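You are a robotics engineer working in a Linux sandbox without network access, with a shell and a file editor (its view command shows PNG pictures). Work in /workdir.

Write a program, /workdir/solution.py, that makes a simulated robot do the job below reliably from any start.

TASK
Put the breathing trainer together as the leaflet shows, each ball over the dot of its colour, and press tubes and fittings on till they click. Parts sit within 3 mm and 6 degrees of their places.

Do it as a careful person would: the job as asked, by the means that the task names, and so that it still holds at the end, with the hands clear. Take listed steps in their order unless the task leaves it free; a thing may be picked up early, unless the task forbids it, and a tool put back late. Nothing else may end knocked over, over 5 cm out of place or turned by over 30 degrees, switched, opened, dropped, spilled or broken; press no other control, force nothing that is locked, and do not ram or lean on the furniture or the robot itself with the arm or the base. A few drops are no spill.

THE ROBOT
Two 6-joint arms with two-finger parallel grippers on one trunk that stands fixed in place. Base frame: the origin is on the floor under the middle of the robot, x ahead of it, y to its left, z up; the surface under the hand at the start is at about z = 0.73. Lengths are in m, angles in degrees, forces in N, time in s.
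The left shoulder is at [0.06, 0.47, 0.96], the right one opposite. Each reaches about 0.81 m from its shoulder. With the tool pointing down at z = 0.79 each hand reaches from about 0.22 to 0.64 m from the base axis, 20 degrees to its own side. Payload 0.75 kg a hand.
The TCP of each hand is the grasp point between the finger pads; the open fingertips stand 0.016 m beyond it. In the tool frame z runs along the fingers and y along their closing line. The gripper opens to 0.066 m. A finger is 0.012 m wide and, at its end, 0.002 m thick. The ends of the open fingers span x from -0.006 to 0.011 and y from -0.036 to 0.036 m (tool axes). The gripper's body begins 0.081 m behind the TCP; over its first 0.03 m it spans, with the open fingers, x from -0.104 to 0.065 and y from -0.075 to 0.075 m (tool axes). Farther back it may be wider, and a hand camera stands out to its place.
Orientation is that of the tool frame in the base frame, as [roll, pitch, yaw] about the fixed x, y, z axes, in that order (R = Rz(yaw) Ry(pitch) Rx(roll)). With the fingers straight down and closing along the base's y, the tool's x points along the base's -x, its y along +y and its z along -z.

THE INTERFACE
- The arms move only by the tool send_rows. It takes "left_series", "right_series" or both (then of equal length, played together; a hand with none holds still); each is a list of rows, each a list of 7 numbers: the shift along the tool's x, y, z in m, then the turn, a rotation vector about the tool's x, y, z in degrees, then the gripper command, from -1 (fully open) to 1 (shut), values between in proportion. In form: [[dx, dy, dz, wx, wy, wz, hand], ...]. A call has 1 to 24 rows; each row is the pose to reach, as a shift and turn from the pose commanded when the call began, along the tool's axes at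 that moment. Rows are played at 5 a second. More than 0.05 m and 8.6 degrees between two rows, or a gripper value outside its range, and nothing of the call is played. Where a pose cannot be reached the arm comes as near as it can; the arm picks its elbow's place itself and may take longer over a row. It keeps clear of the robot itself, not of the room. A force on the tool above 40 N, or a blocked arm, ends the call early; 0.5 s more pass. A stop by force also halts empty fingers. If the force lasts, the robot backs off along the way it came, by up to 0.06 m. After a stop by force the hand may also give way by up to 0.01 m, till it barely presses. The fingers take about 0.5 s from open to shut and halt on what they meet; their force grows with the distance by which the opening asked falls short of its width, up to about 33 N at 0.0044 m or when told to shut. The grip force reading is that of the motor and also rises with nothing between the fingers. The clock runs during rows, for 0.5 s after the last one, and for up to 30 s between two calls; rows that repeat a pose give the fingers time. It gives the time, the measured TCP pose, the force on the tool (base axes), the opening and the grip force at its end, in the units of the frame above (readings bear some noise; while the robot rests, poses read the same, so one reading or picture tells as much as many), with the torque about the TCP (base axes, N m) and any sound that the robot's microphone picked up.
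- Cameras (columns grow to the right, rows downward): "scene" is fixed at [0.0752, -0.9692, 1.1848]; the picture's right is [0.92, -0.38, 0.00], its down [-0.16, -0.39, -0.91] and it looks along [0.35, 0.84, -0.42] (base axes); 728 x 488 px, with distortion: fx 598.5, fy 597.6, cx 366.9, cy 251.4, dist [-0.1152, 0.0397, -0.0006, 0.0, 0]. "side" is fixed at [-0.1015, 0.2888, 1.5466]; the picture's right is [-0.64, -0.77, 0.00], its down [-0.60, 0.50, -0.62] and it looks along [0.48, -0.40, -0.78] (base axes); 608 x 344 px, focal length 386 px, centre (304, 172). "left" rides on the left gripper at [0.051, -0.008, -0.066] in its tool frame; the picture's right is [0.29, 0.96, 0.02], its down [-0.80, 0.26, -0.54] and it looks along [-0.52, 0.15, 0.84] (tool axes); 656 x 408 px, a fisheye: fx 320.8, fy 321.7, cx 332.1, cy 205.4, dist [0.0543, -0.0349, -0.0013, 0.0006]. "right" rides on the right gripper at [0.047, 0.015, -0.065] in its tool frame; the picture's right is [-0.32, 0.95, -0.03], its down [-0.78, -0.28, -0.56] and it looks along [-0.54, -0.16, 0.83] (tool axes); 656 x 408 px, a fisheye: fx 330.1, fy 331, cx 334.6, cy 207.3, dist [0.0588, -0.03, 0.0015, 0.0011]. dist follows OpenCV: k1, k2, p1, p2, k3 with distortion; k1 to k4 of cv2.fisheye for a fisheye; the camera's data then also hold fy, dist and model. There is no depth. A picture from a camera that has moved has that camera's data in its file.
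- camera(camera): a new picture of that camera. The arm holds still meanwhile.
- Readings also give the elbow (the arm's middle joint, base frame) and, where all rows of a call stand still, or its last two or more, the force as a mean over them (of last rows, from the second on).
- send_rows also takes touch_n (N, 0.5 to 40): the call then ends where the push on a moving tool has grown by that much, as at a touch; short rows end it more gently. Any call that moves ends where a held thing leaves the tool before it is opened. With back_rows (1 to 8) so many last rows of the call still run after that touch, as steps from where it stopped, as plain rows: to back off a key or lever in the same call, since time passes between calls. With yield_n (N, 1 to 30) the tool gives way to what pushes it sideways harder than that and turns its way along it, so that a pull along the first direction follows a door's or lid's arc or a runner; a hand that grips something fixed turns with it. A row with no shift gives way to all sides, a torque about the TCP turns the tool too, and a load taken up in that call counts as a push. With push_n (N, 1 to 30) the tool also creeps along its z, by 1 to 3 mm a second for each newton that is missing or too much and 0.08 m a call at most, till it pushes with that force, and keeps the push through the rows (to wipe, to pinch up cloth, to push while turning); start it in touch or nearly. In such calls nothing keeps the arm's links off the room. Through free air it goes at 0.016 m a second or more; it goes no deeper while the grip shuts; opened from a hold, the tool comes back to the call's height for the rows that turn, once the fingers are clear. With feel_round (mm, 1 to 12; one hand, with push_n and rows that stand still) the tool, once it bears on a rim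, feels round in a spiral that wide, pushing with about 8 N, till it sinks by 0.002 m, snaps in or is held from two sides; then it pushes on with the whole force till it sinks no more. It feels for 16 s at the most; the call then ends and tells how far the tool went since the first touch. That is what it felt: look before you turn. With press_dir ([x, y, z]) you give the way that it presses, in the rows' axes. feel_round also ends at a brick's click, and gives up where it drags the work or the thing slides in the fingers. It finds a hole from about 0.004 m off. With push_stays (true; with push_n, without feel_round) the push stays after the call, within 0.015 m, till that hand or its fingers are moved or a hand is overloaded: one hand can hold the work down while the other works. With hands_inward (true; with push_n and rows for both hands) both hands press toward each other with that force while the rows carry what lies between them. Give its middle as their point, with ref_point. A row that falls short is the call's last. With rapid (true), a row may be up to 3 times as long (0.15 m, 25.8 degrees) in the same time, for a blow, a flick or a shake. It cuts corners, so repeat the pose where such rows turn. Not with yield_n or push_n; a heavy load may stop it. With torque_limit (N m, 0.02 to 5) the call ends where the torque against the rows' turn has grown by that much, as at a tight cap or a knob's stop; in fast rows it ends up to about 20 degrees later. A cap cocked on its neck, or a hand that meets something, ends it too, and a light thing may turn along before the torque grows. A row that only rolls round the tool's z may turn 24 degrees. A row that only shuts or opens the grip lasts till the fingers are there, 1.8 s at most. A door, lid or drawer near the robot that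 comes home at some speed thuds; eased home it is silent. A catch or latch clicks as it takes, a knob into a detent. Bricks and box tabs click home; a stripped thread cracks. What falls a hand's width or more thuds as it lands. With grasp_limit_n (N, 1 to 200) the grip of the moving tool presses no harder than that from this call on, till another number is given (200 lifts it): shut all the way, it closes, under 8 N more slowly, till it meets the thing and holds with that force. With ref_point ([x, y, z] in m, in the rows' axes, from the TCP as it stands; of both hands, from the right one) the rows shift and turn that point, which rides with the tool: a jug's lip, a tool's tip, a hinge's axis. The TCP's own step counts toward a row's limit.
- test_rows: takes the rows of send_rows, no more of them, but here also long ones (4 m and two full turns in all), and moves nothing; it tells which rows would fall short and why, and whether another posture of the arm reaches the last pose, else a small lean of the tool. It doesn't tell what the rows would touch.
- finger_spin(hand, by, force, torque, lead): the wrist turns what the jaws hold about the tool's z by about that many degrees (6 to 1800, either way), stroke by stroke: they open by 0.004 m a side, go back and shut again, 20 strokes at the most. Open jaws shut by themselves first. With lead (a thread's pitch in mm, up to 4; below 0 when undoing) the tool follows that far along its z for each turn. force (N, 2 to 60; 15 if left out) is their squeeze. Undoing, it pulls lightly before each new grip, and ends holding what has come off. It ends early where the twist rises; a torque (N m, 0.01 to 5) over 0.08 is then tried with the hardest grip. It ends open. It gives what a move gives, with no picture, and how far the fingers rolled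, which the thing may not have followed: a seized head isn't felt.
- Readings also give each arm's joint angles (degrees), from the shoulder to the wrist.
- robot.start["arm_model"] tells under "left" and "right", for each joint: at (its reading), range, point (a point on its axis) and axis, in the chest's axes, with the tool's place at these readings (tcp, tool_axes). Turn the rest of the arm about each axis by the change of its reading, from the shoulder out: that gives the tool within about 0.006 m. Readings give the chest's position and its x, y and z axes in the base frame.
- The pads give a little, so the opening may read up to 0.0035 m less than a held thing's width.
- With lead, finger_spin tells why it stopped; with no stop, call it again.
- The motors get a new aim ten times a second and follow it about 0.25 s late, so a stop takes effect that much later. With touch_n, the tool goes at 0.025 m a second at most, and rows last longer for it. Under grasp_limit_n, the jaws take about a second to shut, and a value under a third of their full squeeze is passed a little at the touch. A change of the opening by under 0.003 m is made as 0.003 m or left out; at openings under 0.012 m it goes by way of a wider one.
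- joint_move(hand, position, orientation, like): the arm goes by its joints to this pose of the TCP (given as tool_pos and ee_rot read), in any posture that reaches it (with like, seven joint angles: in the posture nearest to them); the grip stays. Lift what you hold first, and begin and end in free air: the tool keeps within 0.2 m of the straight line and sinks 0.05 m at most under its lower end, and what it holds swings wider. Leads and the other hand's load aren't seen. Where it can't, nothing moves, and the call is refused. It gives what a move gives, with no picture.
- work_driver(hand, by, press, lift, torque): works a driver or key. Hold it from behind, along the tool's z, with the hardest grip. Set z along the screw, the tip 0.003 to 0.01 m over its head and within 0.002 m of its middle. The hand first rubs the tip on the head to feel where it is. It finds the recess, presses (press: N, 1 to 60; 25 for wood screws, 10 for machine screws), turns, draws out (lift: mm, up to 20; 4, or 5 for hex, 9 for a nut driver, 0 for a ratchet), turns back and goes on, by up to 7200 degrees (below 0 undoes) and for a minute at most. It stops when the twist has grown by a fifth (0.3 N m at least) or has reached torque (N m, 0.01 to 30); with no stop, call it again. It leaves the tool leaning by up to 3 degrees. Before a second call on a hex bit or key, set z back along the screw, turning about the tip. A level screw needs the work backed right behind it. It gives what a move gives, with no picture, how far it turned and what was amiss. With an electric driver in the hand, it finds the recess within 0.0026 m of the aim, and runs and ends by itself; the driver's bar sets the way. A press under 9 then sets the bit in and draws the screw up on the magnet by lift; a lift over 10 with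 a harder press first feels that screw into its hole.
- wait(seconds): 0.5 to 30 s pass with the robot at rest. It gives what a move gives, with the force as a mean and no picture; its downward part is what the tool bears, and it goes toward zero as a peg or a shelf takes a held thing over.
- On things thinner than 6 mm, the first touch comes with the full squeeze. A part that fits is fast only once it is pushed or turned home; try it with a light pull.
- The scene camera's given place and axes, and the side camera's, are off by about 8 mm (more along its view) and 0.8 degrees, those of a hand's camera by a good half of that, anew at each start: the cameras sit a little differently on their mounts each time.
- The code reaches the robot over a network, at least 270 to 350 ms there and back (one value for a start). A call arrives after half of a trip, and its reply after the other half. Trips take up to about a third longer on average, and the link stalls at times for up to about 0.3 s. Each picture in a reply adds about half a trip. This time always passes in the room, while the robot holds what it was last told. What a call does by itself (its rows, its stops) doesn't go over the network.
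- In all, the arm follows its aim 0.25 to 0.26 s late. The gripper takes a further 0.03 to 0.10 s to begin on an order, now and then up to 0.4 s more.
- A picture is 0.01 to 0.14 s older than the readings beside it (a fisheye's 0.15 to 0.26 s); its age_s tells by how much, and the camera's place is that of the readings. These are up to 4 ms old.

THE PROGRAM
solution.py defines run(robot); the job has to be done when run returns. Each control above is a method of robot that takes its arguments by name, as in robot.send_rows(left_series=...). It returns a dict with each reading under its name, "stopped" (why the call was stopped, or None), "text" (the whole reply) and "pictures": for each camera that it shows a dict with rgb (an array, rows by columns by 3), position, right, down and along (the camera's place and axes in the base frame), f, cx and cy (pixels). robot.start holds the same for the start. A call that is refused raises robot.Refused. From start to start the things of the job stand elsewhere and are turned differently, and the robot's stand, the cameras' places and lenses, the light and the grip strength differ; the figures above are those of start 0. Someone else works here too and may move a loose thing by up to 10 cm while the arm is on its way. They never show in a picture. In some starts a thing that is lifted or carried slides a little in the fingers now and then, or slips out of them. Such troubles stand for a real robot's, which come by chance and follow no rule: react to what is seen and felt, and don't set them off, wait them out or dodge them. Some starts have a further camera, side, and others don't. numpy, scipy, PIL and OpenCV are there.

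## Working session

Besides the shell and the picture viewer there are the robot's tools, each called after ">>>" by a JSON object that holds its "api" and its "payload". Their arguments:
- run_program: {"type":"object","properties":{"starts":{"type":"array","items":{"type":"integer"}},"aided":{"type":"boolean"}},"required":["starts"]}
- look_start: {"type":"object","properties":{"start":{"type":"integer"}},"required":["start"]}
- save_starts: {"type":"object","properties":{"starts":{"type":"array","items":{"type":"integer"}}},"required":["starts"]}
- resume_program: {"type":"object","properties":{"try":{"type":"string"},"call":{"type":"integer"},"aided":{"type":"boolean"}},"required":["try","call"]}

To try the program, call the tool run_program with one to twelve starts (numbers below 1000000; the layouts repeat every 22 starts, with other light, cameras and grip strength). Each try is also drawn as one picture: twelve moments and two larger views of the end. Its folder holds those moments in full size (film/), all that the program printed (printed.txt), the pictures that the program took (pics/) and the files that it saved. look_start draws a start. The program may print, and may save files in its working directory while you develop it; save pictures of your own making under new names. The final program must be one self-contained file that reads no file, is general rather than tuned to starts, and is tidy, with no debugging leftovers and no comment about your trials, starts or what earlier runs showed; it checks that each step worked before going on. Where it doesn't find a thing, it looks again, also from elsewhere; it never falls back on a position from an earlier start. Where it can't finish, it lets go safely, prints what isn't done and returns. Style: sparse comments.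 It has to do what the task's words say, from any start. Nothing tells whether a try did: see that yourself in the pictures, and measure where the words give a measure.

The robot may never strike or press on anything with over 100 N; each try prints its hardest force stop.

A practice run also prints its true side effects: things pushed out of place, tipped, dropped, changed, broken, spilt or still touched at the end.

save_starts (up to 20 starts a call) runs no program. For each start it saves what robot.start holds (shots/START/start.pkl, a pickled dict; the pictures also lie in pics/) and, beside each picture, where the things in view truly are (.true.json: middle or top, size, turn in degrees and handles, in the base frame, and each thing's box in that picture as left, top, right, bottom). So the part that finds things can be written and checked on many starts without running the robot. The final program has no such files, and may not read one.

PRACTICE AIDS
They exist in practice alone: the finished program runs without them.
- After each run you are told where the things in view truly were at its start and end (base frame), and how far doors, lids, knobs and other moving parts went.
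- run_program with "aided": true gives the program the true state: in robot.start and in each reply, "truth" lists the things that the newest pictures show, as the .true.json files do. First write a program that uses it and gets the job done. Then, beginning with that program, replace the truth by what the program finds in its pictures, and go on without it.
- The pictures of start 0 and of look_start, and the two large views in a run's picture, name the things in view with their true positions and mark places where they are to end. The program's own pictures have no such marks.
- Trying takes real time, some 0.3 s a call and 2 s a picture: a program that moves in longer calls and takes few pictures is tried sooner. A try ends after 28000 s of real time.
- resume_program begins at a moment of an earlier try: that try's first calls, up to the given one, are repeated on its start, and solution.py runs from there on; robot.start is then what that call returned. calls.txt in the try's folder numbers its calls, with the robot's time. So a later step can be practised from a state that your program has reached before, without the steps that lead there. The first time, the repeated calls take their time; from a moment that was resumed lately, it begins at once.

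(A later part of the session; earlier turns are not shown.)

```bash
cd /workdir && cat src/h_plan.py src/i_job.py
```

```text
# ---------------------------------------------------------------- planning

STAND = Shape([Piece(0, 835, 400, 900, corner=0, at=(-208, 0))], ANY, scale=1.0), np.eye(4)
UNSEEN = [(Shape([Piece(0, 855, 900, corner=0)], ANY, scale=1.0), np.eye(4)),
          (Shape([Piece(-50, 0, 170, 900, corner=0)], ANY, scale=1.0), shift(0.58, 0, 0.87) @ turn(1, -60 * DEG))]
OTHER_HAND = Shape([Piece(-85, 0, 34, 68, corner=0, top=(8, 38)), Piece(-155, -70, 95, 80, corner=30, at=(-24, 0)),
                    Piece(-260, -150, 42)], ANY, scale=1.0)
FOREARM = Shape([Piece(0, 300, 45)], ANY, scale=1.0)
PALM = np.array([*[(x, y, -101, 22) for x in (-17, 9) for y in (-60, -30, 0, 30, 60)],
                 *[(x, y, z, r) for x, z, r in ((51, -85, 18), (-90, -122, 23), (-98, -138, 23)) for y in (-10, 10)],
                 (35, 0, -105, 20), (-58, 0, -128, 26), *[(-4, 0, -z, 35) for z in (135, 175, 215, 245)]]) * MM
LIFTS = np.array([0, 12, 35, 70]) * MM


def soft(x, hard, easy):
    """A cost that is zero from `easy` up, one at `hard`, and endless below."""
    return np.where(x >= hard, np.clip((easy - x) / (easy - hard), 0, 1) ** 2, np.inf)


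def strain(q):
    """Cost of a posture near a joint limit, a stretched elbow or a straight wrist."""
    limits = soft(np.minimum(q - JOINT_LOW, JOINT_HIGH - q), 4 * DEG, 16 * DEG).sum(-1)
    wrist = np.abs(q[..., 4])
    return (limits + soft(q[..., 2], 36 * DEG, 62 * DEG) + soft(wrist, 10 * DEG, 30 * DEG)
            + soft(-wrist, -102 * DEG, -92 * DEG) + soft(-np.abs(q[..., 3]), -np.pi, -0.5))


def hand_spheres(gap):
    fingers = []
    for depth in (0, 6, 13, 21, 30, 40, 52, 62, 72, 85):
        x0, x1, *ys = (np.interp(depth, list(FINGER), column) for column in np.transpose(list(FINGER.values())))
        fingers += [(x * MM, side * (gap / 2 + y * MM), -depth * MM, 0)
                    for x in np.linspace(x0, x1, 2 + int((x1 - x0) / 14)) for y in ys for side in (1, -1)]
    return np.r_[fingers, PALM]


def part_spheres(shape, T):
    P = [(p.low + (p.high - p.low) * u)[::2] for p in shape.pieces for u in np.linspace(0, 1, 2 + int(np.ptp(p.z) / 20))]
    sole = shape.pieces[0]
    P = np.concatenate(P + [sole.low[::2] * [1, u, 1] for u in np.arange(0, 0.9, 14 / sole.half[0, 1])])
    return np.c_[apply(T, shape.size(P)), np.zeros(len(P))]


class Space:
    """The table and the things that a hand has to keep off."""

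    def __init__(self, table, things):
        self.table, self.things = table, [STAND, *things]

    def clearance(self, T, spheres, far=40 * MM):
        P = apply(T.reshape(-1, 4, 4), spheres[:, :3])
        r = np.broadcast_to(spheres[:, 3], P.shape[:2])
        d = np.minimum(P[..., 2] - r - self.table, far)
        for shape, pose in self.things:
            box = apply(pose, shape.size(shape.corners))
            low, high = box.min(0) - far, box.max(0) + far
            near = P[..., 2] - r < high[2]
            for k in (0, 1):
                near &= (P[..., k] + r > low[k]) & (P[..., k] - r < high[k])
            d[near] = np.minimum(d[near], shape.distance(apply(inv(pose), P[near])) - r[near])
        return d.min(1).reshape(T.shape[:-2])

    def descent(self, arm, T, spheres, lifts=LIFTS):
        """Cost of coming straight down to each pose, and the posture at the bottom."""
        path = shift(np.outer(lifts, EZ))[:, None] @ T.reshape(-1, 4, 4)
        Q = arm.postures(path)
        cost = strain(Q).max(0) + soft(-np.abs(np.diff(Q, axis=0)).max((0, -1)), -40 * DEG, -20 * DEG)
        q, cost = Q[0, np.arange(len(cost)), cost.argmin(1)], cost.min(1)
        for lifted in path:
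            ok = np.isfinite(cost)
            cost[ok] += soft(self.clearance(lifted[ok], spheres, 10 * MM), 1.5 * MM, 8 * MM)
        return cost.reshape(T.shape[:-2]), q.reshape(*T.shape[:-2], 6)

    def viewpoint(self, arm, point, distance, direction=-EZ):
        """A posture from which the point shows in the clear part of the hand's picture, or None."""
        round_, lean, roll = np.meshgrid(np.arange(0, 360, 45) * DEG, np.arange(0, 51, 10) * DEG, np.arange(0, 360, 20) * DEG)
        sight = along(arm.eye[:3, 3], arm.eye[:3, :3] @ [0, -0.27, 1], EX)
        T = (along(point, direction) @ turn(2, round_) @ turn(1, lean) @ turn(2, roll) @ shift(0, 0, -distance) @ inv(sight))
        Q = arm.postures(T)
        cost = strain(Q) + 3 * lean[..., None] + np.nan_to_num(0.1 * np.abs(Q - arm.q).sum(-1) + 0.3 * np.abs(Q[..., 5]))
        cost += soft(self.clearance(T, hand_spheres(WIDEST)), 20 * MM, 35 * MM)[..., None]
        best = np.unravel_index(cost.argmin(), cost.shape)
        return Q[best] if np.isfinite(cost[best]) else None

    def passable(self, arm, route, spheres):
        path = np.concatenate([np.linspace(a, b, int(np.abs(b - a).max() / (2 * DEG)) + 2) for a, b in zip(route, route[1:])])
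        T = arm.pose(path)
        room = self.clearance(T, spheres)
        gone = np.r_[0, np.cumsum(norm(np.diff(T[:, :3, 3], axis=0), axis=1))]
        wanted = np.minimum(room[0] + 0.15 * gone, room[-1] + 0.15 * (gone[-1] - gone))
        return (room > np.minimum(wanted - 4 * MM, 22 * MM)).all()

    def route(self, arm, goal, spheres):
        """Postures to pass through on the way to the goal."""
        start, up = arm.q, -np.eye(6)[1] * DEG
        options = [[]]
        for a in (6, 12, 20, 30):
            options += [[(start + goal) / 2 + 1.5 * a * up], [goal + a * up], [start + a * up]]
            options += [[start + a * up, goal + b * up] for b in (6, 12, 20, 30)]
        dice = np.random.default_rng(0)
        for _ in range(150):
            options.append([q + dice.normal(size=6) * [5, 8, 10, 15, 15, 15] * DEG + 15 * up for q in (start, goal)])
        for vias in options:
            if all(np.isfinite(strain(q)) for q in vias) and self.passable(arm, [start, *vias, goal], spheres):
                return [*vias, goal]
        raise Trouble("no free way for the hand")


def grips(shape, upright):
    """Hand poses on a part, in its frame: by height and tilt along the first axis, by turn about it along the second."""
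    at, heights, depth, _ = HOLDS[shape]
    tilts = np.arange(-50, 51, 10) if upright else np.r_[np.arange(-110, -39, 10), np.arange(40, 111, 10)]
    height, tilt = (a.ravel() for a in np.meshgrid(heights, tilts * DEG))
    G = shift(shape.size(np.outer(height, EZ))) @ turn(1, np.pi + tilt) @ shift(0, 0, depth * MM)
    spins = np.arange(0, 360, {HEAD: 180, MOUTHPIECE: 90}.get(shape, 15)) * DEG
    return shift(shape.size([*at, 0])) @ turn(2, spins) @ G[:, None], tilt


def likenesses(shape):
    """The turns of a part that leave it looking the same."""
    if shape in (HEAD, BASE):
        return np.eye(4)[None]
    spins = turn(2, np.arange(0, 360, 180 if shape is MOUTHPIECE else 15) * DEG)
    if isinstance(shape, Ball):
        middle = shift(shape.middle(np.eye(4)))
        return (middle @ spins[:, None] @ turn(1, np.arange(-60, 61, 15) * DEG) @ inv(middle)).reshape(-1, 4, 4)
    return spins


# ---------------------------------------------------------------- the job

SURVEY = {"left": [(0.33, 0.27), (0.55, 0.30), (0.46, 0.15), (0.60, 0.08), (0.33, 0.02)],
          "right": [(0.32, -0.44), (0.50, -0.42), (0.50, -0.17), (0.33, -0.17)]}
STOCK = {"left": [SEAT] * 3 + [TUBE] * 3 + list(BALLS.values()), "right": [HEAD, FILTER, NECK, MOUTHPIECE]}


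def raised(T, height):
    return shift(0, 0, height) @ T


class Job:
    def __init__(self, robot):
        self.robot = robot
        self.arms = [Arm(robot, side) for side in ("left", "right")]
        self.table, self.base, self.busy, self.watched = 0.73, None, None, None
        self.fixtures, self.loose, self.fitted = list(UNSEEN), [], []

    # ---- moving and looking

    def trainer(self):
        if self.base is None:
            return []
        return [(BASE, self.base), *[(shape, self.base @ home) for shape, home in self.fitted]]

    def other(self, arm):
        return self.arms[arm is self.arms[0]]

    def space(self, arm, but=None):
        other = self.other(arm)
        limbs = [(OTHER_HAND, other.pose()), (FOREARM, other.root @ chain(other.q)[0])]
        return Space(self.table, [t for t in self.fixtures + self.loose + self.trainer() + limbs if t[1] is not but])

    def load(self, arm, gap=None):
        spheres = hand_spheres(arm.gap if gap is None else gap)
        return np.r_[spheres, part_spheres(*arm.held)] if arm.held else spheres

    def swing(self, arm, q, halvings=2):
        try:
            arm.swing(q)
        except self.robot.Refused:
            if not halvings:
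                raise Trouble("the arm refused a move")
            self.swing(arm, (arm.q + q) / 2, halvings - 1)
            self.swing(arm, q, halvings - 1)
        if arm.stopped:
            raise Trouble("a move was stopped")

    def travel(self, arm, goal):
        for q in self.space(arm).route(arm, goal, self.load(arm)):
            self.swing(arm, q)

    def park(self, arm):
        self.travel(arm, np.array([0.2 * np.sign(arm.shoulder[1, 3]), -0.2, 1.7, 0, 1.5, 0]))

    def use(self, arm):
        """Gives the table to one arm."""
        if self.busy is not arm:
            self.park(self.other(arm))
            self.busy, self.watched = arm, None

    def watch(self, arm):
        """Has the other hand's camera look at the trainer from its own side."""
        self.use(arm)
        if self.watched is None or norm((self.watched - self.base)[:3, 3]) > 15 * MM:
            other = self.other(arm)
            way = self.base[:3, :3] @ {"left": (0.5, -0.85, -0.7), "right": (0.3, 0.95, -0.7)}[other.side]
            q = self.space(other).viewpoint(other, raised(self.base, 70 * MM)[:3, 3], 0.27, way)
            if q is not None:
                self.travel(other, q)
                self.watched = self.base

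    def picture(self, arm):
        arm.note(self.robot.wait(seconds=0.5))
        return View(self.robot.camera(camera=arm.side)["pictures"][arm.side], arm)

    def look(self, arm, sights):
        """Pictures of (point, distance, direction) sights, as far as the arm can get them."""
        self.use(arm)
        views = []
        for sight in sights:
            q = self.space(arm).viewpoint(arm, *sight)
            if q is not None:
                self.travel(arm, q)
                views.append(self.picture(arm))
        return views

    def overview(self, arm):
        return self.look(arm, [((*at, self.table), 0.34, (0.1, 0, -1)) for at in SURVEY[arm.side]])

    def survey(self):
        views = [View(self.robot.start["pictures"][arm.side], arm) for arm in self.arms]
        for arm in self.arms:
            views += self.overview(arm)
            find_eye(arm, [v for v in views if v.arm is arm])
            for view in views:
                view.place()
            fits = [f for f in (sight_base(v, self.table) for v in views) if f]
            if not fits:
                raise Trouble("the base is not in sight")
            middle = raised(fits[-1].T, 30 * MM)[:3, 3]
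            out = unit((middle - arm.shoulder[:3, 3]) * [1, 1, 0])
            ways = [a * out + b * np.cross(EZ, out) - EZ for a, b in ((0, 0), (0.7, 0), (0.4, 0.6), (0.4, -0.6))]
            views += self.look(arm, [(middle, 0.25, way) for way in ways])
        sightings = [Sighting(v, f) for v, f in ((v, sight_base(v, self.table)) for v in views) if f]
        self.table, self.base = calibrate(self.arms, sightings)
        for view in views:
            view.place()
        views = [v.without(self.trainer()) for v in views]
        self.fixtures = find_fixtures(views, self.table)
        for arm in self.arms:
            self.loose += find_parts([v for v in views if v.arm is arm], STOCK[arm.side], self.table,
                                     AREAS[arm.side], self.trainer() + self.loose)

    # ---- choosing grips

    def options(self, arm, thing):
        """For each kind of grip on a part: the part's pose, the hand's pose on it, and the cost of picking it so."""
        shape, pose = thing
        upright = pose[2, 2] > 0.7
        G, tilt = grips(shape, upright)
        spheres = hand_spheres(min(shape.size(HOLDS[shape][3]) + 16 * MM, WIDEST))
        ends = [pose] + ([pose @ shift(0, 0, shape.size(shape.height)) @ turn(0, np.pi)] if shape is TUBE and not upright else [])
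        for end in ends:
            T = end @ G
            cost = (angle_between(T[..., :3, 2], -EZ) / (50 * DEG)) ** 2 + (T[..., 2, 1] / 0.35) ** 2
            cost[cost > 4] = np.inf
            ok = np.isfinite(cost)
            cost[ok] += self.space(arm).descent(arm, T[ok], spheres)[0]
            for k in np.nonzero(np.isfinite(cost.min(1)))[0]:
                for j in np.argsort(cost[k])[:1 if len(likenesses(shape)) > 2 else 4]:
                    if np.isfinite(cost[k, j]):
                        yield end, G[k, j], cost[k, j] + 0.4 * (tilt[k] / (60 * DEG)) ** 2

    def placing(self, arm, shape, grip, goal, but=None):
        """The cheapest of the like poses in which the part can be set down: cost, the part's pose and the posture."""
        poses = goal @ likenesses(shape)
        T = poses @ grip
        cost, q = self.space(arm, but).descent(arm, T, hand_spheres(shape.size(HOLDS[shape][3]) + 7 * MM))
        cost += 0.3 * (angle_between(T[:, :3, 2], -EZ) / (60 * DEG)) ** 2 + 0.03 * np.nan_to_num(np.abs(q[:, 5]))
        k = cost.argmin()
        return cost[k], poses[k], q[k]

    def choose(self, things, goal, arms):
        """The cheapest way to bring one of these things to the goal: arm, thing, its pose, the grip."""
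        best = np.inf, None
        for arm, thing in itertools.product(arms, things):
            for end, grip, cost in sorted(self.options(arm, thing), key=lambda o: o[2]):
                if cost < best[0]:
                    cost += self.placing(arm, thing[0], grip, goal, thing[1])[0] + unseen(arm, thing[0], grip)
                    best = min(best, (cost, (arm, thing, end, grip)), key=lambda b: b[0])
        mark_('choose', cost=best[0])
        return best[1]

    # ---- picking

    def sight(self, view, shape, T, spread):
        moves = nudges(shape.middle(T), (10 * MM, 2 * MM), (10 * MM, 2 * MM), None, None, None, (6 * DEG, 6 * DEG))
        T = moves[rate([view], TUBE_CORE if shape is TUBE and T[2, 2] < 0.5 else shape, T, moves, 3.5).argmax()] @ T
        return refine([view], shape, T, spread, (7, 5, 3, 2, 2))

    def pick(self, arm, thing, pose, grip):
        shape = thing[0]
        width = shape.size(HOLDS[shape][3])
        self.use(arm)
        q = self.space(arm).descent(arm, pose @ grip, hand_spheres(width + 16 * MM))[1]
        self.travel(arm, arm.solve(raised(pose @ grip, LIFTS[-1]), q))
        for height in (LIFTS[-1], 30 * MM):
            if height < LIFTS[-1]:
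                arm.lower(raised(pose @ grip, height), 4 * MM)
            view = self.picture(arm)
            fit = self.sight(view, shape, pose, [5 * MM, 5 * MM, 1.5 * MM, 3 * DEG, 3 * DEG, 10 * DEG])
            mark_('sight', shape=shape, T0=pose, T=fit.T, score=fit.score, arm=arm)
            if fit.score < 0.3:
                raise Trouble("the part is no longer there")
            pose = fit.T
            if height == LIFTS[-1]:
                arm.open(width + 16 * MM)
        arm.lower(raised(pose @ grip, 14 * MM), 1.5 * MM)
        arm.glide(pose @ grip, touch_n=9)
        mark_('down', T=pose @ grip, arm=arm)
        before = arm.pose()
        arm.open(0)
        mark_('shut', arm=arm)
        if not 0.55 * width < arm.gap < width + 3 * MM:
            arm.open(width + 16 * MM)
            arm.glide(raised(arm.pose(), LIFTS[-1]))
            raise Trouble("the grip missed")
        held = inv(before) @ pose
        arm.held = shape, centred(shape, held, grip)
        self.loose = [t for t in self.loose if t is not thing]
        arm.glide(raised(arm.pose(), LIFTS[-1]))

    # ---- fitting

    def sight_trainer(self, view, held):
        view = view.without([t for t in held + self.trainer()[1:] if t[0] is not TUBE])
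        fit = Fit([view], BASE, self.base, [3 * MM, 3 * MM, 1.5 * MM, 0.3 * DEG, 0.3 * DEG, 2 * DEG], (9, 6, 4, 3, 2, 2))
        mark_('base', shape=BASE, T0=self.base, T=fit.T, score=fit.score, seen=fit.seen, arm=view.arm)
        return fit.T if fit.score > 0.4 and fit.support > 30 else None

    def sight_held(self, arm, view):
        shape, held = arm.held
        fit = Fit([view.riding()], shape, held, [1.5 * MM, 0.3 * MM, 1.5 * MM, 0.7 * DEG, 3 * DEG, 0.7 * DEG], (9, 6, 4, 3, 2, 2))
        mark_('held', shape=shape, T0=held, T=fit.T, score=fit.score, seen=fit.seen, arm=arm)
        if fit.score > 0.3:
            arm.held = shape, fit.T

    def align(self, arm):
        """Measures the held part against the base with both hands' cameras."""
        own = self.picture(arm)
        self.sight_held(arm, own)
        shape, pose = arm.held[0], arm.pose() @ arm.held[1]
        views = [own]
        if self.watched is not None:
            hand = [apply(arm.pose(), P) for P in (*finger_hulls(arm.gap), PALM[:10, :3] * [1.8, 1.3, 0.9])]
            views.append(self.picture(self.other(arm)).cover(*hand))
        seen = [(v, T) for v, T in ((v, self.sight_trainer(v, [(shape, pose)])) for v in views) if T is not None]
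        if not seen:
            raise Trouble("the base is no longer there")
        for view, T in seen:
            if view is own:
                self.base = T
            view.T = self.base @ inv(T) @ view.T
        fit = Fit([v for v, _ in seen], shape, pose, [1.5 * MM] * 3 + [2 * DEG] * 3, (6, 4, 3, 2, 2))
        mark_('joint', shape=shape, T0=pose, T=fit.T, score=fit.score, seen=fit.seen, arm=arm, cams={v.arm.side: v.T for v, _ in seen}, base=self.base)
        if fit.score > 0.3:
            arm.held = shape, inv(arm.pose()) @ fit.T

    def insert(self, arm, home, entry):
        shape = arm.held[0]
        goal = home @ shift(0, 0, shape.size(entry)) if isinstance(shape, Ball) else home
        cost, pose, q = self.placing(arm, shape, inv(arm.held[1]), self.base @ goal)
        if not np.isfinite(cost):
            raise Trouble("the place is out of reach")
        goal = inv(self.base) @ pose

        def hand(height):
            return raised(self.base @ goal @ inv(arm.held[1]), height)

        top = 0 if isinstance(shape, Ball) else shape.size(entry)
        self.travel(arm, arm.solve(hand(top + 45 * MM), q))
        self.align(arm)
        arm.lower(hand(top + 12 * MM), 3 * MM)
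        self.align(arm)
        arm.lower(hand(top + 2.5 * MM), 0.8 * MM)
        press_test(self, arm, shape, hand)
        arm.held = None
        arm.open(arm.gap + 8 * MM)
        arm.glide(raised(arm.pose(), LIFTS[-1]))
        self.fitted.append((shape, home))
        arm.open(WIDEST)
        for a in self.arms:
            self.picture(a)
            mark_('after', shape=shape, T=self.base @ home, arm=a, base=self.base)

    # ---- the base

    def base_spots(self):
        """Free places for the base and their costs, the best first."""
        x, y, yaw = (a.ravel() for a in np.meshgrid(np.arange(0.28, 0.52, 0.01), np.arange(-0.26, 0.1, 0.01), np.arange(-90, 91, 10) * DEG))
        T = shift(np.c_[x, y, np.full(len(x), self.table)]) @ turn(2, yaw)
        known = np.concatenate([apply(pose, shape.size(shape.corners))[:, :2] for shape, pose in self.fixtures[:-1] + self.loose + self.trainer()])
        hull = ConvexHull(known).equations
        rim = apply(T, BASE.size(BASE.pieces[0].low[::4]))
        cost = self.awkward(T) + soft(-(rim[..., :2] @ hull[:, :2].T + hull[:, 2]).max((1, 2)), -10 * MM, 0)
        ok = np.nonzero(np.isfinite(cost))[0]
        spheres = part_spheres(Shape(BASE.pieces[:1], ANY), np.eye(4))
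        cost[ok] += soft(Space(0, self.fixtures + self.loose).clearance(T[ok], spheres), 6 * MM, 25 * MM)
        order = np.argsort(cost)[:np.isfinite(cost).sum()]
        return T[order], cost[order]

    def awkward(self, T):
        """How hard it would be to build the trainer with its base at these poses."""
        left, right = (arm.shoulder[:2, 3] for arm in self.arms)
        collars = apply(T, BASE.size(np.c_[COLLARS, [0] * 3]))[..., :2]
        fittings = apply(T, BASE.size([(*SPIGOT_AT, 0), (0, POST_AT[1], 0)]))[..., :2]
        far = np.maximum(norm(collars - left, axis=-1).max(-1), norm(fittings - right, axis=-1).max(-1))
        near = np.minimum(collars[..., 0].min(-1), fittings[..., 0].min(-1))
        yaw = np.arctan2(T[..., 1, 0], T[..., 0, 0])
        return (np.maximum(far - 0.57, 0) / 0.06) ** 2 + (np.maximum(0.29 - near, 0) / 0.04) ** 2 + (wrap(yaw - 10 * DEG) / (60 * DEG)) ** 2

    def shift_base(self):
        """Carries the base by its post to where both hands can work on it; false if it is well enough where it is."""
        spots, costs = self.base_spots()
        keep = np.unique(np.r_[np.arange(40), np.geomspace(40, 3000, 80)].astype(int))
        spots, costs = spots[keep[keep < len(spots)]], costs[keep[keep < len(spots)]]
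        best = self.awkward(self.base) - 0.5, None
        for arm in self.arms:
            for pose, grip, cost in self.options(arm, (BASE, self.base)):
                total = cost + costs + self.space(arm, self.base).descent(arm, spots @ grip, hand_spheres(36 * MM))[0]
                if len(total) and total.min() < best[0]:
                    best = total.min(), (arm, grip, spots[total.argmin()])
        mark_('shift', now=self.awkward(self.base), then=best[0], T0=self.base, T=best[1] and best[1][2])
        if best[1] is None:
            return False
        arm, grip, spot = best[1]
        self.pick(arm, (BASE, self.base), self.base, grip)
        self.base = None
        T = spot @ inv(arm.held[1])
        q = self.space(arm).descent(arm, T, hand_spheres(36 * MM))[1]
        self.travel(arm, arm.solve(raised(T, LIFTS[-1]), q))
        arm.glide(raised(T, 15 * MM))
        self.sight_held(arm, self.picture(arm))
        arm.glide(raised(T, -2 * MM), touch_n=7)
        arm.held, self.base = None, spot
        arm.open(WIDEST)
        arm.glide(raised(arm.pose(), LIFTS[-1]))
        self.find_base(arm)
        return True

    def find_base(self, arm):
        for view in self.look(arm, [(raised(self.base, 30 * MM)[:3, 3], 0.25, -EZ)]):
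            fit = sight_base(view, self.table)
            if fit:
                fit = Fit([view], BASE, fit.T, [5 * MM, 5 * MM, MM, 0.3 * DEG, 0.3 * DEG, 3 * DEG],
                          prior=shift(*fit.T[:2, 3], self.table) @ turn(2, np.arctan2(fit.T[1, 0], fit.T[0, 0])))
                mark_('base', shape=BASE, T0=self.base, T=fit.T, score=fit.score, seen=fit.seen, arm=arm)
                self.base = fit.T

    def steps(self):
        at = lambda xy, z: shift(BASE.size([*xy, z]))
        yield from ((SEAT, at(c, 16.8), 8.7) for c in COLLARS)
        yield from ((TUBE, at(c, 16.8), 20.5) for c in COLLARS)
        yield from ((BALLS[n], at(c, 35.2), 73) for n, c in zip(BALLS, COLLARS))
        yield HEAD, at((-1.1, 18.7), 102.4), 7
        yield FILTER, at(SPIGOT_AT, 21.3), 9
        yield NECK, at(SPIGOT_AT, 45.3), 11
        yield MOUTHPIECE, at(SPIGOT_AT, 100.3), 9


def centred(shape, held, grip):
    """The part's pose in the hand once the closing fingers have centred and squared it."""
    planned = inv(grip)
    d = to_twist(held @ inv(planned))
    at = apply(held, apply(grip, -HOLDS[shape][2] * MM * EZ))
    return shift(at * [1, 0, 1]) @ turn(1, d[4]) @ shift(0, 0, HOLDS[shape][2] * MM) @ planned


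def unseen(arm, shape, grip):
    """Cost of a grip that leaves the part's lower end out of the hand's picture."""
    x, y, z = apply(inv(arm.eye) @ inv(grip), np.zeros(3))
    return 1.5 * np.clip((abs(np.arctan2(y, z)) - 24 * DEG) / (10 * DEG), 0, 1)
```

```bash
cd /workdir && cat dev/core.py dev/log.py dev/rs.py dev/x4.py dev/x6.py dev/x7.py dev/dry.py dev/sh.py dev/tr.py dev/rep.py
```

```text
import pickle,glob,sys,time,os
SRC='/workdir/src/'
for _f in open(SRC+'order.txt').read().split(): exec(compile(open(SRC+_f).read(),SRC+_f,'exec'))
np.set_printoptions(precision=2,suppress=True,linewidth=200)
class Stub:
    def __init__(s,start): s.start=start
def readlog(run):
    run=os.path.basename(sorted(glob.glob('/workdir/runs/*'+str(run)))[-1]); L=pickle.load(open('/workdir/runs/%s/log.pkl'%run,'rb')); L[0]['run']=run
    for e in L:
        if run<'018' and 'scale' in e: e['scale']*=168/180
    return L
def pic(L,i):
    s=L[i]['kw']['camera']; p=L[i]['r']['pictures'][s]
    return dict(p,rgb=cv2.imread('/workdir/runs/%s/%s'%(L[0]['run'],p['rgb']))[...,::-1].copy()) if isinstance(p['rgb'],str) else p
def shape_of(n): return BALLS.get(n) or globals()[n]
def view_at(L,i):
    """the last picture before mark i, with that mark's calibration"""
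    m=L[i]; a=Arm(Stub(L[0]['r']),m['side']); a.__dict__.update(m['cal']); Shape.scale=m['scale']
    while L[i]['n']!='camera' or L[i]['kw']['camera']!=a.side: i-=1
    j=i
    while 't' not in L[j].get('r',{}) or L[j]['n']=='camera': j-=1
    a.note(L[j]['r']); v=View(pic(L,i),a); v.i=i; v.truth=L[i]['r'].get('truth'); return v
def load(run):
    L=readlog(run); rb=Stub(L[0]['r']); arms={s:Arm(rb,s) for s in('left','right')}; views=[]; tag=None
    for s,a in arms.items(): v=View(rb.start['pictures'][s],a); v.tag='start'; v.truth=rb.start.get('truth'); v.i=0; views.append(v)
    for i,e in enumerate(L[1:]):
        if e['n']=='mark': tag=e['what']
        elif 't' in e.get('r',{}):
            for a in arms.values(): a.note(e['r'])
        elif e['n']=='camera' and e['kw']['camera'] in arms:
            s=e['kw']['camera']; v=View(pic(L,i+1),arms[s]); v.tag=tag; v.truth=e['r'].get('truth'); v.i=i+1; views.append(v)
    return arms,views,L
def draw(v,things,k=1,crop=None,gain=True,mask=False):
    im=v.rgb[...,::-1].astype('f'); im=np.clip(im*(230/np.percentile(im,98) if gain else 1),0,255).astype('u1')
    if mask: im[v.clear==0]=im[v.clear==0]//2+np.array([60,0,0],'u1')
    im=cv2.resize(im,None,fx=k,fy=k,interpolation=cv2.INTER_CUBIC); c=None
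    for shape,T in things:
        P,X,step,con=outline(v,shape,T); o,w,seen=measure(v,X,step,con,2); uv=(v.project(X)+.5)*k-.5; c=uv.mean(0) if c is None else c
        for u,o,w,s in zip(uv,o,w,seen):
            if s: cv2.circle(im,tuple(int(round(a)) for a in u),0 if k<2 else 1,(0,255,255) if w>0 and abs(o)<1 else (0,0,255),-1)
    if crop: im=cv2.getRectSubPix(im,(crop,crop) if np.isscalar(crop) else crop,tuple(float(round(a)) for a in c))
    return im
def sheet(ims,cols,out='/workdir/tmp/a.png'):
    ims=list(ims); ims+=[ims[0]*0]*(-len(ims)%cols); cv2.imwrite(out,np.vstack([np.hstack(ims[i:i+cols]) for i in range(0,len(ims),cols)]))
def prepared(run,n=99):
    arms,views,L=load(run); A=list(arms.values()); f='/workdir/runs/%s/cal.pkl'%run
    if os.path.exists(f):
        st,table,B,Shape.scale=pickle.load(open(f,'rb'))
        for a,d in zip(A,st): a.__dict__.update(d)
    else:
        Shape.scale=0.965
        for a in A: find_eye(a,[v for v in views if v.arm is a and v.gap>.064][:6])
        for v in views: v.place()
        S=[]
        for v in views[:n]:
            q=sight_base(v,.73)
            if q: S.append(Sighting(v,q))
        table,B=calibrate(A,S); print(run,[int(s.epoch) for s in S],B[:3,3],Shape.scale)
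        pickle.dump(([{k:a.__dict__[k] for k in('eye','offset','flex','root','tip')} for a in A],table,B,Shape.scale),open(f,'wb'))
    for v in views: v.place()
    return arms,views,L,table,B
KINDS={'ball seat':SEAT,'clear tube':TUBE,'red ball':BALLS['red'],'yellow ball':BALLS['yellow'],'green ball':BALLS['green'],'trainer head':HEAD,'round filter':FILTER,'ribbed neck':NECK,'flat mouthpiece':MOUTHPIECE}
def truths(L,name):
    out=[]
    for e in L:
        for t in e.get('r',{}).get('truth') or []:
            if t['name']==name and not any(norm(np.subtract(t['centre'],o['centre']))<.004 for o in out): out.append(t)
    return out

import os as _os, pickle as _pk, time as _time, traceback as _tb
np.set_printoptions(precision=2, suppress=True, linewidth=200)
LOG = []
def name_of(shape):
    return next(k for k, v in [*globals().items(), *BALLS.items()] if v is shape)
class Logged:
    def __init__(s, r): s._r = r; s.start = dict(r.start, **globals().get("STATE", {}).get("start", {})); s.Refused = r.Refused; LOG.append(dict(n='start', kw={}, r=dict(s.start))); s.truth = r.start.get('truth')
    def __getattr__(s, n):
        def call(**kw):
            try: r = getattr(s._r, n)(**kw)
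            except s.Refused as e:
                LOG.append(dict(n=n, kw=kw, refused=str(e))); raise
            LOG.append(dict(n=n, kw=kw, r=dict(r)))
            if r.get('pictures'):
                _os.makedirs('mine', exist_ok=True); LOG[-1]['r']['pictures'] = {}
                for k, p in r['pictures'].items():
                    f = 'mine/%04d_%s.png' % (len(LOG) - 1, k); cv2.imwrite(f, np.ascontiguousarray(p['rgb'][..., ::-1])); LOG[-1]['r']['pictures'][k] = dict(p, rgb=f)
            if r.get('truth'): s.truth = r['truth']
            return r
        return call
def mark_(n, **kw):
    if 'shape' in kw: kw['shape'] = name_of(kw['shape'])
    if 'arm' in kw:
        a = kw.pop('arm'); kw.update(side=a.side, pose=a.pose(), gap=a.gap, scale=Shape.scale, cal={k: a.__dict__[k] for k in ('eye', 'offset', 'flex', 'root', 'tip')}, command=a.command.copy(), q=a.q.copy())
    LOG.append(dict(n='mark', what=n, **kw))
def dump(): _pk.dump(LOG, open('log.pkl', 'wb'))
def run(robot):
    try: main(Logged(robot))
    except Exception: _tb.print_exc(limit=-3)
    dump()
from core import *
import base64
L=readlog(sys.argv[1]); i=int(sys.argv[2]); m=dict(L[i])
s=L[0]['r']; m['start']=dict(arm_model=s['arm_model'],pictures={k:dict(p,rgb=None) for k,p in s['pictures'].items()}); m['start']['chest position']=s['chest position']
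print('call',sum(e['n']!='mark' and 'refused' not in e for e in L[1:i]))
open('/workdir/dev/state.py','w').write('\nimport base64, pickle\nSTATE = pickle.loads(base64.b64decode(%r))\n'%base64.b64encode(pickle.dumps(m)))

def press_test(job, arm, shape, hand):
    rb = job.robot
    def rep(tag): mark_('press', tag=tag, shape=shape, goal=hand(0), text=arm.text, force=arm.force, arm=arm)
    rep('above')
    if isinstance(shape, Ball):
        arm.glide(hand(0), touch_n=3); rep('low'); return
    arm.glide(hand(-3 * MM), speed=0.012, touch_n=6); rep('touch')
    down = (chain(arm.command)[2][:3, :3].T @ -EZ).tolist()
    still = [[0, 0, 0, 0, 0, 0, 1]]
    for n in (10, 20, 28):
        try: arm.note(rb.send_rows(**{arm.side + '_series': still * 10}, push_n=n, press_dir=down)); rep('push%d' % n)
        except rb.Refused as e: print('refused', e)
    arm.reckon(None, .4 * DEG)
    if abs(arm.pose()[2, 3] - hand(0)[2, 3]) > 3.5 * MM:
        arm.note(rb.send_rows(**{arm.side + '_series': still * 4}, push_n=25, press_dir=down, feel_round=4)); rep('feel')
    arm.reckon(None, .4 * DEG)
    arm.note(rb.send_rows(**{arm.side + '_series': [[*(-1.5 * MM * np.array(down)), 0, 0, 0, 1]] * 2})); rep('ease')
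    job.align(arm); rep('seen')
    arm.reckon(None, .4 * DEG)
def main(robot):
    job = Job(robot); job.survey()
    mark_('survey', loose=[(name_of(s), T) for s, T in job.loose], fixtures=[T for s, T in job.fixtures], table=job.table, base=job.base)
    print([name_of(s) for s, T in job.loose], len(job.fixtures))
    for k, (s, T) in enumerate(job.loose):
        if s is HEAD:
            t = [t for e in LOG for t in e.get('r', {}).get('truth') or [] if t['name'] == 'trainer head'][-1]
            if np.cos(t['yaw'] * DEG - np.arctan2(T[1, 0], T[0, 0])) < 0: job.loose[k] = s, T @ turn(2, np.pi)
    for _ in range(2):
        try:
            if not job.shift_base(): break
        except Trouble as e: print('base', e); job.find_base(job.busy)
    for shape, home, entry in job.steps():
        for attempt in range(2):
            arm = job.arms[shape in STOCK['right']]
            try:
                job.watch(arm)
                if not arm.held:
                    plan = job.choose([t for t in job.loose if t[0] is shape], job.base @ home @ shift(0, 0, shape.size(entry) * isinstance(shape, Ball)), [arm])
                    if plan is None: raise Trouble('no plan')
                    job.pick(*plan)
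                job.insert(arm, home, entry); break
            except Trouble as e:
                print(name_of(shape), e); mark_('note', text=str(e))
                if arm.held and arm.gap < 0.008: arm.held = None
                arm.glide(raised(arm.pose(), 30 * MM))
                if arm.held: job.find_base(arm); continue
                arm.open(WIDEST); want = list(STOCK[arm.side])
                for s, _ in job.fitted:
                    if s in want: want.remove(s)
                job.loose = [t for t in job.loose if t[0] not in STOCK[arm.side]] + find_parts([v.without(job.trainer()) for v in job.overview(arm)], want, job.table, AREAS[arm.side], job.trainer())
        else: break
        dump()

def main(robot):
    arm = Arm(robot, STATE['side']); arm.__dict__.update(STATE['cal']); arm.command = STATE['command']; arm.jaw = 1.0; Shape.scale = STATE['scale']
    goal = STATE['goal']; print((arm.q - STATE['q']) / DEG)
    arm.heading = np.sign(arm.solve(goal) - arm.q)
    arm.glide(raised(goal, 0 * MM), speed=0.02)
    q0 = arm.q.copy(); T0 = arm.pose(); c0 = arm.command.copy()
    lever = jacobian(q0, FINGERTIP - 8 * MM * EZ)[2]
    print('lever', lever, 'heading', arm.heading, 'lag', (q0 - c0) / DEG, (T0 - goal)[:3, 3] * 1e3)
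    def cmd(F):
        load = gravity_load(q0) + F * lever
        return q0 - arm.friction[:, 0] * load - arm.friction[:, 3] + np.eye(6)[1] * (arm.friction[:, 1] + arm.friction[:, 2] * np.abs(gravity_load(q0)))
    last = c0
    for F in (0, 3, 6, 9, 12, 15, 18, 21, 24, 28, 32, 36, 40, 30, 20, 10, 0):
        c = cmd(F); done = arm.play([last + (c - last) * u for u in (.33, .66, 1, 1, 1)]); last = c
        r = LOG[-1]['r']
        print(F, 'dq', (arm.q - q0) / DEG, 'dp', ((arm.pose() - T0)[:3, 3] * 1e3).round(1), 'F', np.round(r['left_mean force'], 1), r.get('heard') or '', [t['tilt'] for t in r['truth'] if 'clear' in t['name']])
        mark_('F', F=F, arm=arm)
        if not done: print(arm.stopped); break

def bearing(arm, q, point, force):
    lever = jacobian(q, apply(arm.tip, point))[2]
    return q - arm.lag(q, np.eye(6)[1]) - arm.friction[:, 0] * force * lever
def sway(arm, T, point, radius, force):
    q = arm.solve(T)
    play = -(arm.lag(q, np.ones(6)) - arm.lag(q, np.zeros(6)))
    J = jacobian(q, apply(arm.tip, point)) * np.array([1, 1, 0.5, 0.04, 0.04, 0.04])[:, None]
    ease = np.array([1, 0.02, 0.3, 2, 2, 2])
    M = ease[:, None] * np.linalg.solve((J * ease).T @ (J * ease) + 0.003 * np.eye(6), (J * ease).T)[:, :2]
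    if not hasattr(arm, 'told'): arm.told = 1; print((M * MM / DEG).T, (jacobian(q, apply(arm.tip, point)) @ M)[:3].T, play / DEG)
    size = norm(M, axis=1)
    M = M * (radius + play * np.minimum(size * radius / play, 1) / size)[:, None]
    t = np.arange(1, 23) * np.pi / 4
    swell = np.interp(t, [0, 2 * np.pi, 4 * np.pi, t[-1]], [0.3, 1, 1, 0])
    c = bearing(arm, q, point, force)
    arm.play([*(c + (swell * [np.cos(t), np.sin(t)]).T @ M.T), c])
    arm.heading = np.eye(6)[1]
def main(robot):
    arm = Arm(robot, STATE['side']); arm.__dict__.update(STATE['cal']); arm.command = STATE['command']; arm.jaw = 1.0; Shape.scale = STATE['scale']
    goal = STATE['goal']; shape = BALLS.get(STATE['shape']) or globals()[STATE['shape']]
    entry = {SEAT: 7, TUBE: 20.5, NECK: 11, FILTER: 9, HEAD: 7}[shape] * MM
    name = {SEAT: 'ball seat', TUBE: 'clear tube', NECK: 'ribbed neck', FILTER: 'round filter', HEAD: 'trainer head'}[shape]
    arm.heading = np.sign(arm.solve(goal) - arm.q)
    arm.glide(raised(goal, entry + 8 * MM))
    def truth():
        tr = robot.truth; b = next(t for t in tr if t['name'].endswith('trainer base')); B = shift(b['centre']) @ turn(2, b['yaw'] * DEG)
        t = min((t for t in tr if t['name'] == name), key=lambda t: norm(np.array(t['centre'][:2]) - arm.pose()[:2, 3]))
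        return B, np.array(t['centre']), min(t['tilt'], 180 - t['tilt'])
    spot = lambda: apply(truth()[0], BASE.size([*{SEAT: COLLARS[0], TUBE: COLLARS[1], HEAD: (-1.1, 18.7)}.get(shape, SPIGOT_AT), 0]))
    B0, c, _ = truth(); point = apply(inv(arm.pose()), c - shape.size(shape.height / 2) * EZ)
    for k, r in enumerate([0, 0, 0, 0, 1, 1, 1, 1, 2, 2, 2, 2, 3, 3, 3, 3]):
        a = k * np.pi / 2 + .5
        G = shift(r * MM * np.cos(a), r * MM * np.sin(a), 0) @ shift(*(spot() - truth()[1] + arm.pose()[:3, 3] - goal[:3, 3])[:2], 0) @ goal
        arm.glide(raised(G, entry + 3 * MM)); out = []
        for step in range(8):
            z = (arm.pose() - G)[2, 3]
            if z < 2.5 * MM: break
            if step and z > last - 2.5 * MM:
                rad = (2 + 1.5 * sum(o[0] == 's' for o in out)) * MM
                if rad > 5.5 * MM: break
                sway(arm, raised(G, z), point, rad, 1.2); tag = 's'
            else:
                arm.learn = lambda m: None
                arm.glide(raised(G, max(z - 8 * MM, -1 * MM)), speed=0.015); tag = 'g'
                del arm.learn
            last = z
            out.append(tag + '%.1f/%d/%.0f' % ((arm.pose() - G)[2, 3] * 1e3, truth()[2], 1e3 * norm((spot() - truth()[1])[:2])))
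        print(r, ' '.join(out), ((truth()[0] - B0)[:2, 3] * 1e3).round())
        arm.glide(raised(arm.pose(), entry + 8 * MM - (arm.pose() - G)[2, 3]))
exec(open("core.py").read())
import lay,traceback
from multiprocessing import Pool
M=[]
def mark_(n,**k): M.append((n,k))
def name_of(shape): return next(k for k,v in [*globals().items(),*BALLS.items()] if v is shape)
class Fake:
    class Refused(Exception): pass
    def __init__(s,n): s.start=pickle.load(open('/workdir/shots/%d/start.pkl'%n,'rb')); s.r=dict(s.start); s.n=0
    def joint_move(s,hand,position,orientation,like):
        s.n+=1; s.r[hand+'_tool_pos']=position; s.r[hand+'_ee_rot']=orientation; s.r[hand+'_joint angles']=like; return s.r
def play(a,commands,**k):
    a.command=commands[-1]; a.q=a.command+a.lag(a.command,a.heading); a.gap=(1-a.jaw)/2*WIDEST
    if a.jaw>.99: a.gap=a.want
    return True
Arm.play=play; Arm.learn=lambda *a:None
def swing(a,q): a.q=q; a.command=q-a.lag(q,a.heading); a.robot.n+=1
Arm.swing=swing
class V:
    def without(s,t): return s
class F:
    def __init__(s,T): s.T=T; s.score=1
Job.picture=lambda s,a:V(); Job.sight=lambda s,v,shape,T,sp:F(T); Job.align=lambda *a:None; Job.sight_held=lambda *a:None; Job.find_base=lambda *a:None
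def press_test(job,arm,shape,hand): arm.glide(hand(0))
def world(job,n,alt):
    tr=lay.truth(n); b=[t for t in tr if 'base' in t['name']][0]; Shape.scale=b['size'][0]/.168; job.table=b['foot_top_z'][0]
    job.base=shift(*b['centre'][:2],job.table)@turn(2,b['yaw']*DEG); job.fixtures=[]
    for sh,nm in zip(BOARDS,('white tube board','grey fittings board')):
        job.fixtures+=[(sh,shift(*t['centre'][:2],job.table)@turn(2,(t['yaw']+90)*DEG)) for t in tr if t['name']==nm][:1]
    job.fixtures.append((LEAFLET,shift(b['centre'][0]+.19,b['centre'][1]-.06,job.table)@turn(2,-np.pi/2)@turn(0,60*DEG)@shift(0,.1485,0)))
    for t in tr:
        if t['name'] in KINDS:
            sh=KINDS[t['name']]; R=turn(2,(t['yaw']+alt*90*(t['tilt']>45))*DEG)@(lying(sh,0) if t['tilt']>45 else np.eye(4))
            job.loose.append((sh,shift(t['centre']-sh.middle(R))@R))
def one(a):
    n,alt=a; M.clear(); job=Job(Fake(n)); t0=time.time(); out='%2d '%n
    try:
        out+='v%d '%sum(len(job.overview(a)) for a in job.arms); world(job,n,alt)
        for a in job.arms: a.want=.02
        for _ in range(3):
            if not job.shift_base(): break
        sh=[k for m,k in M if m=='shift']; out+='base '+'>'.join('%.1f'%k['now'] for k in sh)+' (%.2f %.2f %d) '%(*job.base[:2,3],np.arctan2(job.base[1,0],job.base[0,0])/DEG)
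        for shape,home,entry in job.steps():
            arm=job.arms[shape in STOCK['right']]; arm.want=shape.size(HOLDS[shape][3]); things=[t for t in job.loose if t[0] is shape]
            job.watch(arm); out+='' if job.watched is not None else 'NOWATCH '
            plan=job.choose(things,job.base@home@shift(0,0,shape.size(entry)*isinstance(shape,Ball)),[arm]) if things else None
            if plan is None: out+=name_of(shape)[:2]+('NONE ' if things else '- '); job.fitted.append((shape,home)); continue
            out+='%s%.1f/%d '%(name_of(shape)[0],M[-1][1]['cost'],angle_between(plan[3][:3,2],-EZ)/DEG)
            job.pick(*plan); job.insert(arm,home,entry)
    except Trouble as e: out+='TROUBLE %s %s'%(e,[f.name for f in traceback.extract_tb(e.__traceback__)][1:])
    return out+' n%d t%d'%(job.robot.n,time.time()-t0)
if __name__=='__main__':
    for r in Pool(2).imap(one,[(n,int(sys.argv[1])) for n in (map(int,sys.argv[2:]) if sys.argv[2:] else range(22))]): print(r)
from core import *
L=readlog(sys.argv[1]); k=float(sys.argv[2]); crop=int(sys.argv[3]); plain='p' in sys.argv[4]; ims=[]
for a in sys.argv[5:]:
    i=int(a); m=L[i]; v=view_at(L,i); T=m['T']
    if m['what']=='held': v=v.riding()
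    sh=shape_of(m['shape'])
    if plain:
        im=draw(v,[],k); c=(v.pixels(sh.middle(T))+.5)*k; im=cv2.getRectSubPix(im,(crop,crop),tuple(map(float,c)))
    else: im=draw(v,[(sh,T)],k,crop)
    ims.append(im)
sheet(ims,min(len(ims),1500//crop))
from core import *
L=readlog(sys.argv[1]); lo,hi=map(int,sys.argv[2:4]); names=sys.argv[4].split(',') if len(sys.argv)>4 else None
np.set_printoptions(precision=1)
B=None; prev=None
for i,e in enumerate(L):
    tr=e.get('r',{}).get('truth')
    if not tr: continue
    for t in tr:
        if t['name'].endswith('trainer base'): B=shift(t['centre'])@turn(2,t['yaw']*DEG); B[2,3]-=t['size'][2]/2
    if not lo<=i<=hi: continue
    s=[]
    for t in tr:
        if t['name'] in KINDS and (not names or any(n in t['name'] for n in names)):
            p=apply(inv(B),np.array(t['centre']))*1000
            if norm(p[:2])<100: s.append('%s%s'%(t['name'].split()[-1],p)+(' t%s'%t['tilt'] if 'tilt' in t else ''))
    s=' '.join(s)
    if s!=prev: print(i,B[:3,3]*1000,s)
    prev=s
from core import *
np.set_printoptions(precision=1)
def tw(A,B,sh): return '%s %s'%((sh.middle(A)-sh.middle(B))*1000,to_twist(A@inv(B))[3:]/DEG)
L=readlog(sys.argv[1]); want=sys.argv[2].split(',') if len(sys.argv)>2 and sys.argv[2]!='all' else None; lo,hi=map(int,sys.argv[3:5]) if len(sys.argv)>4 else (0,1e9)
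for i,e in enumerate(L):
    if not lo<=i<=hi: continue
    if 'refused' in e: print(i,'REFUSED',e['refused'][:150])
    if e['n']!='mark': continue
    w=e['what']; Shape.scale=e.get('scale',1)
    if want and w not in want: continue
    if w in('sight','base','held','joint'): print(i,w,e['side'][0],e['shape'],'%.2f'%e['score'],e.get('seen',''),tw(e['T'],e['T0'],shape_of(e['shape'])))
    elif w=='down': print(i,w,(e['pose']-e['T'])[:3,3]*1000)
    elif w=='shut': print(i,w,'%.1f'%(e['gap']*1000))
    elif w=='press':
        t=[l for l in e['text'].split('\n') if not l.startswith(('left','right','chest','t:','truth'))]
        print(i,w,e['shape'],e['tag'],'a%d'%(angle_between(e['pose'][:3,2],-EZ)/DEG),(e['pose']-e['goal'])[:3,3]*1000,'F',e['force'],' '.join(t)[:170])
    elif w=='note': print(i,w,e['text'])
    elif w=='choose': print(i,w,'%.1f'%e['cost'])
```

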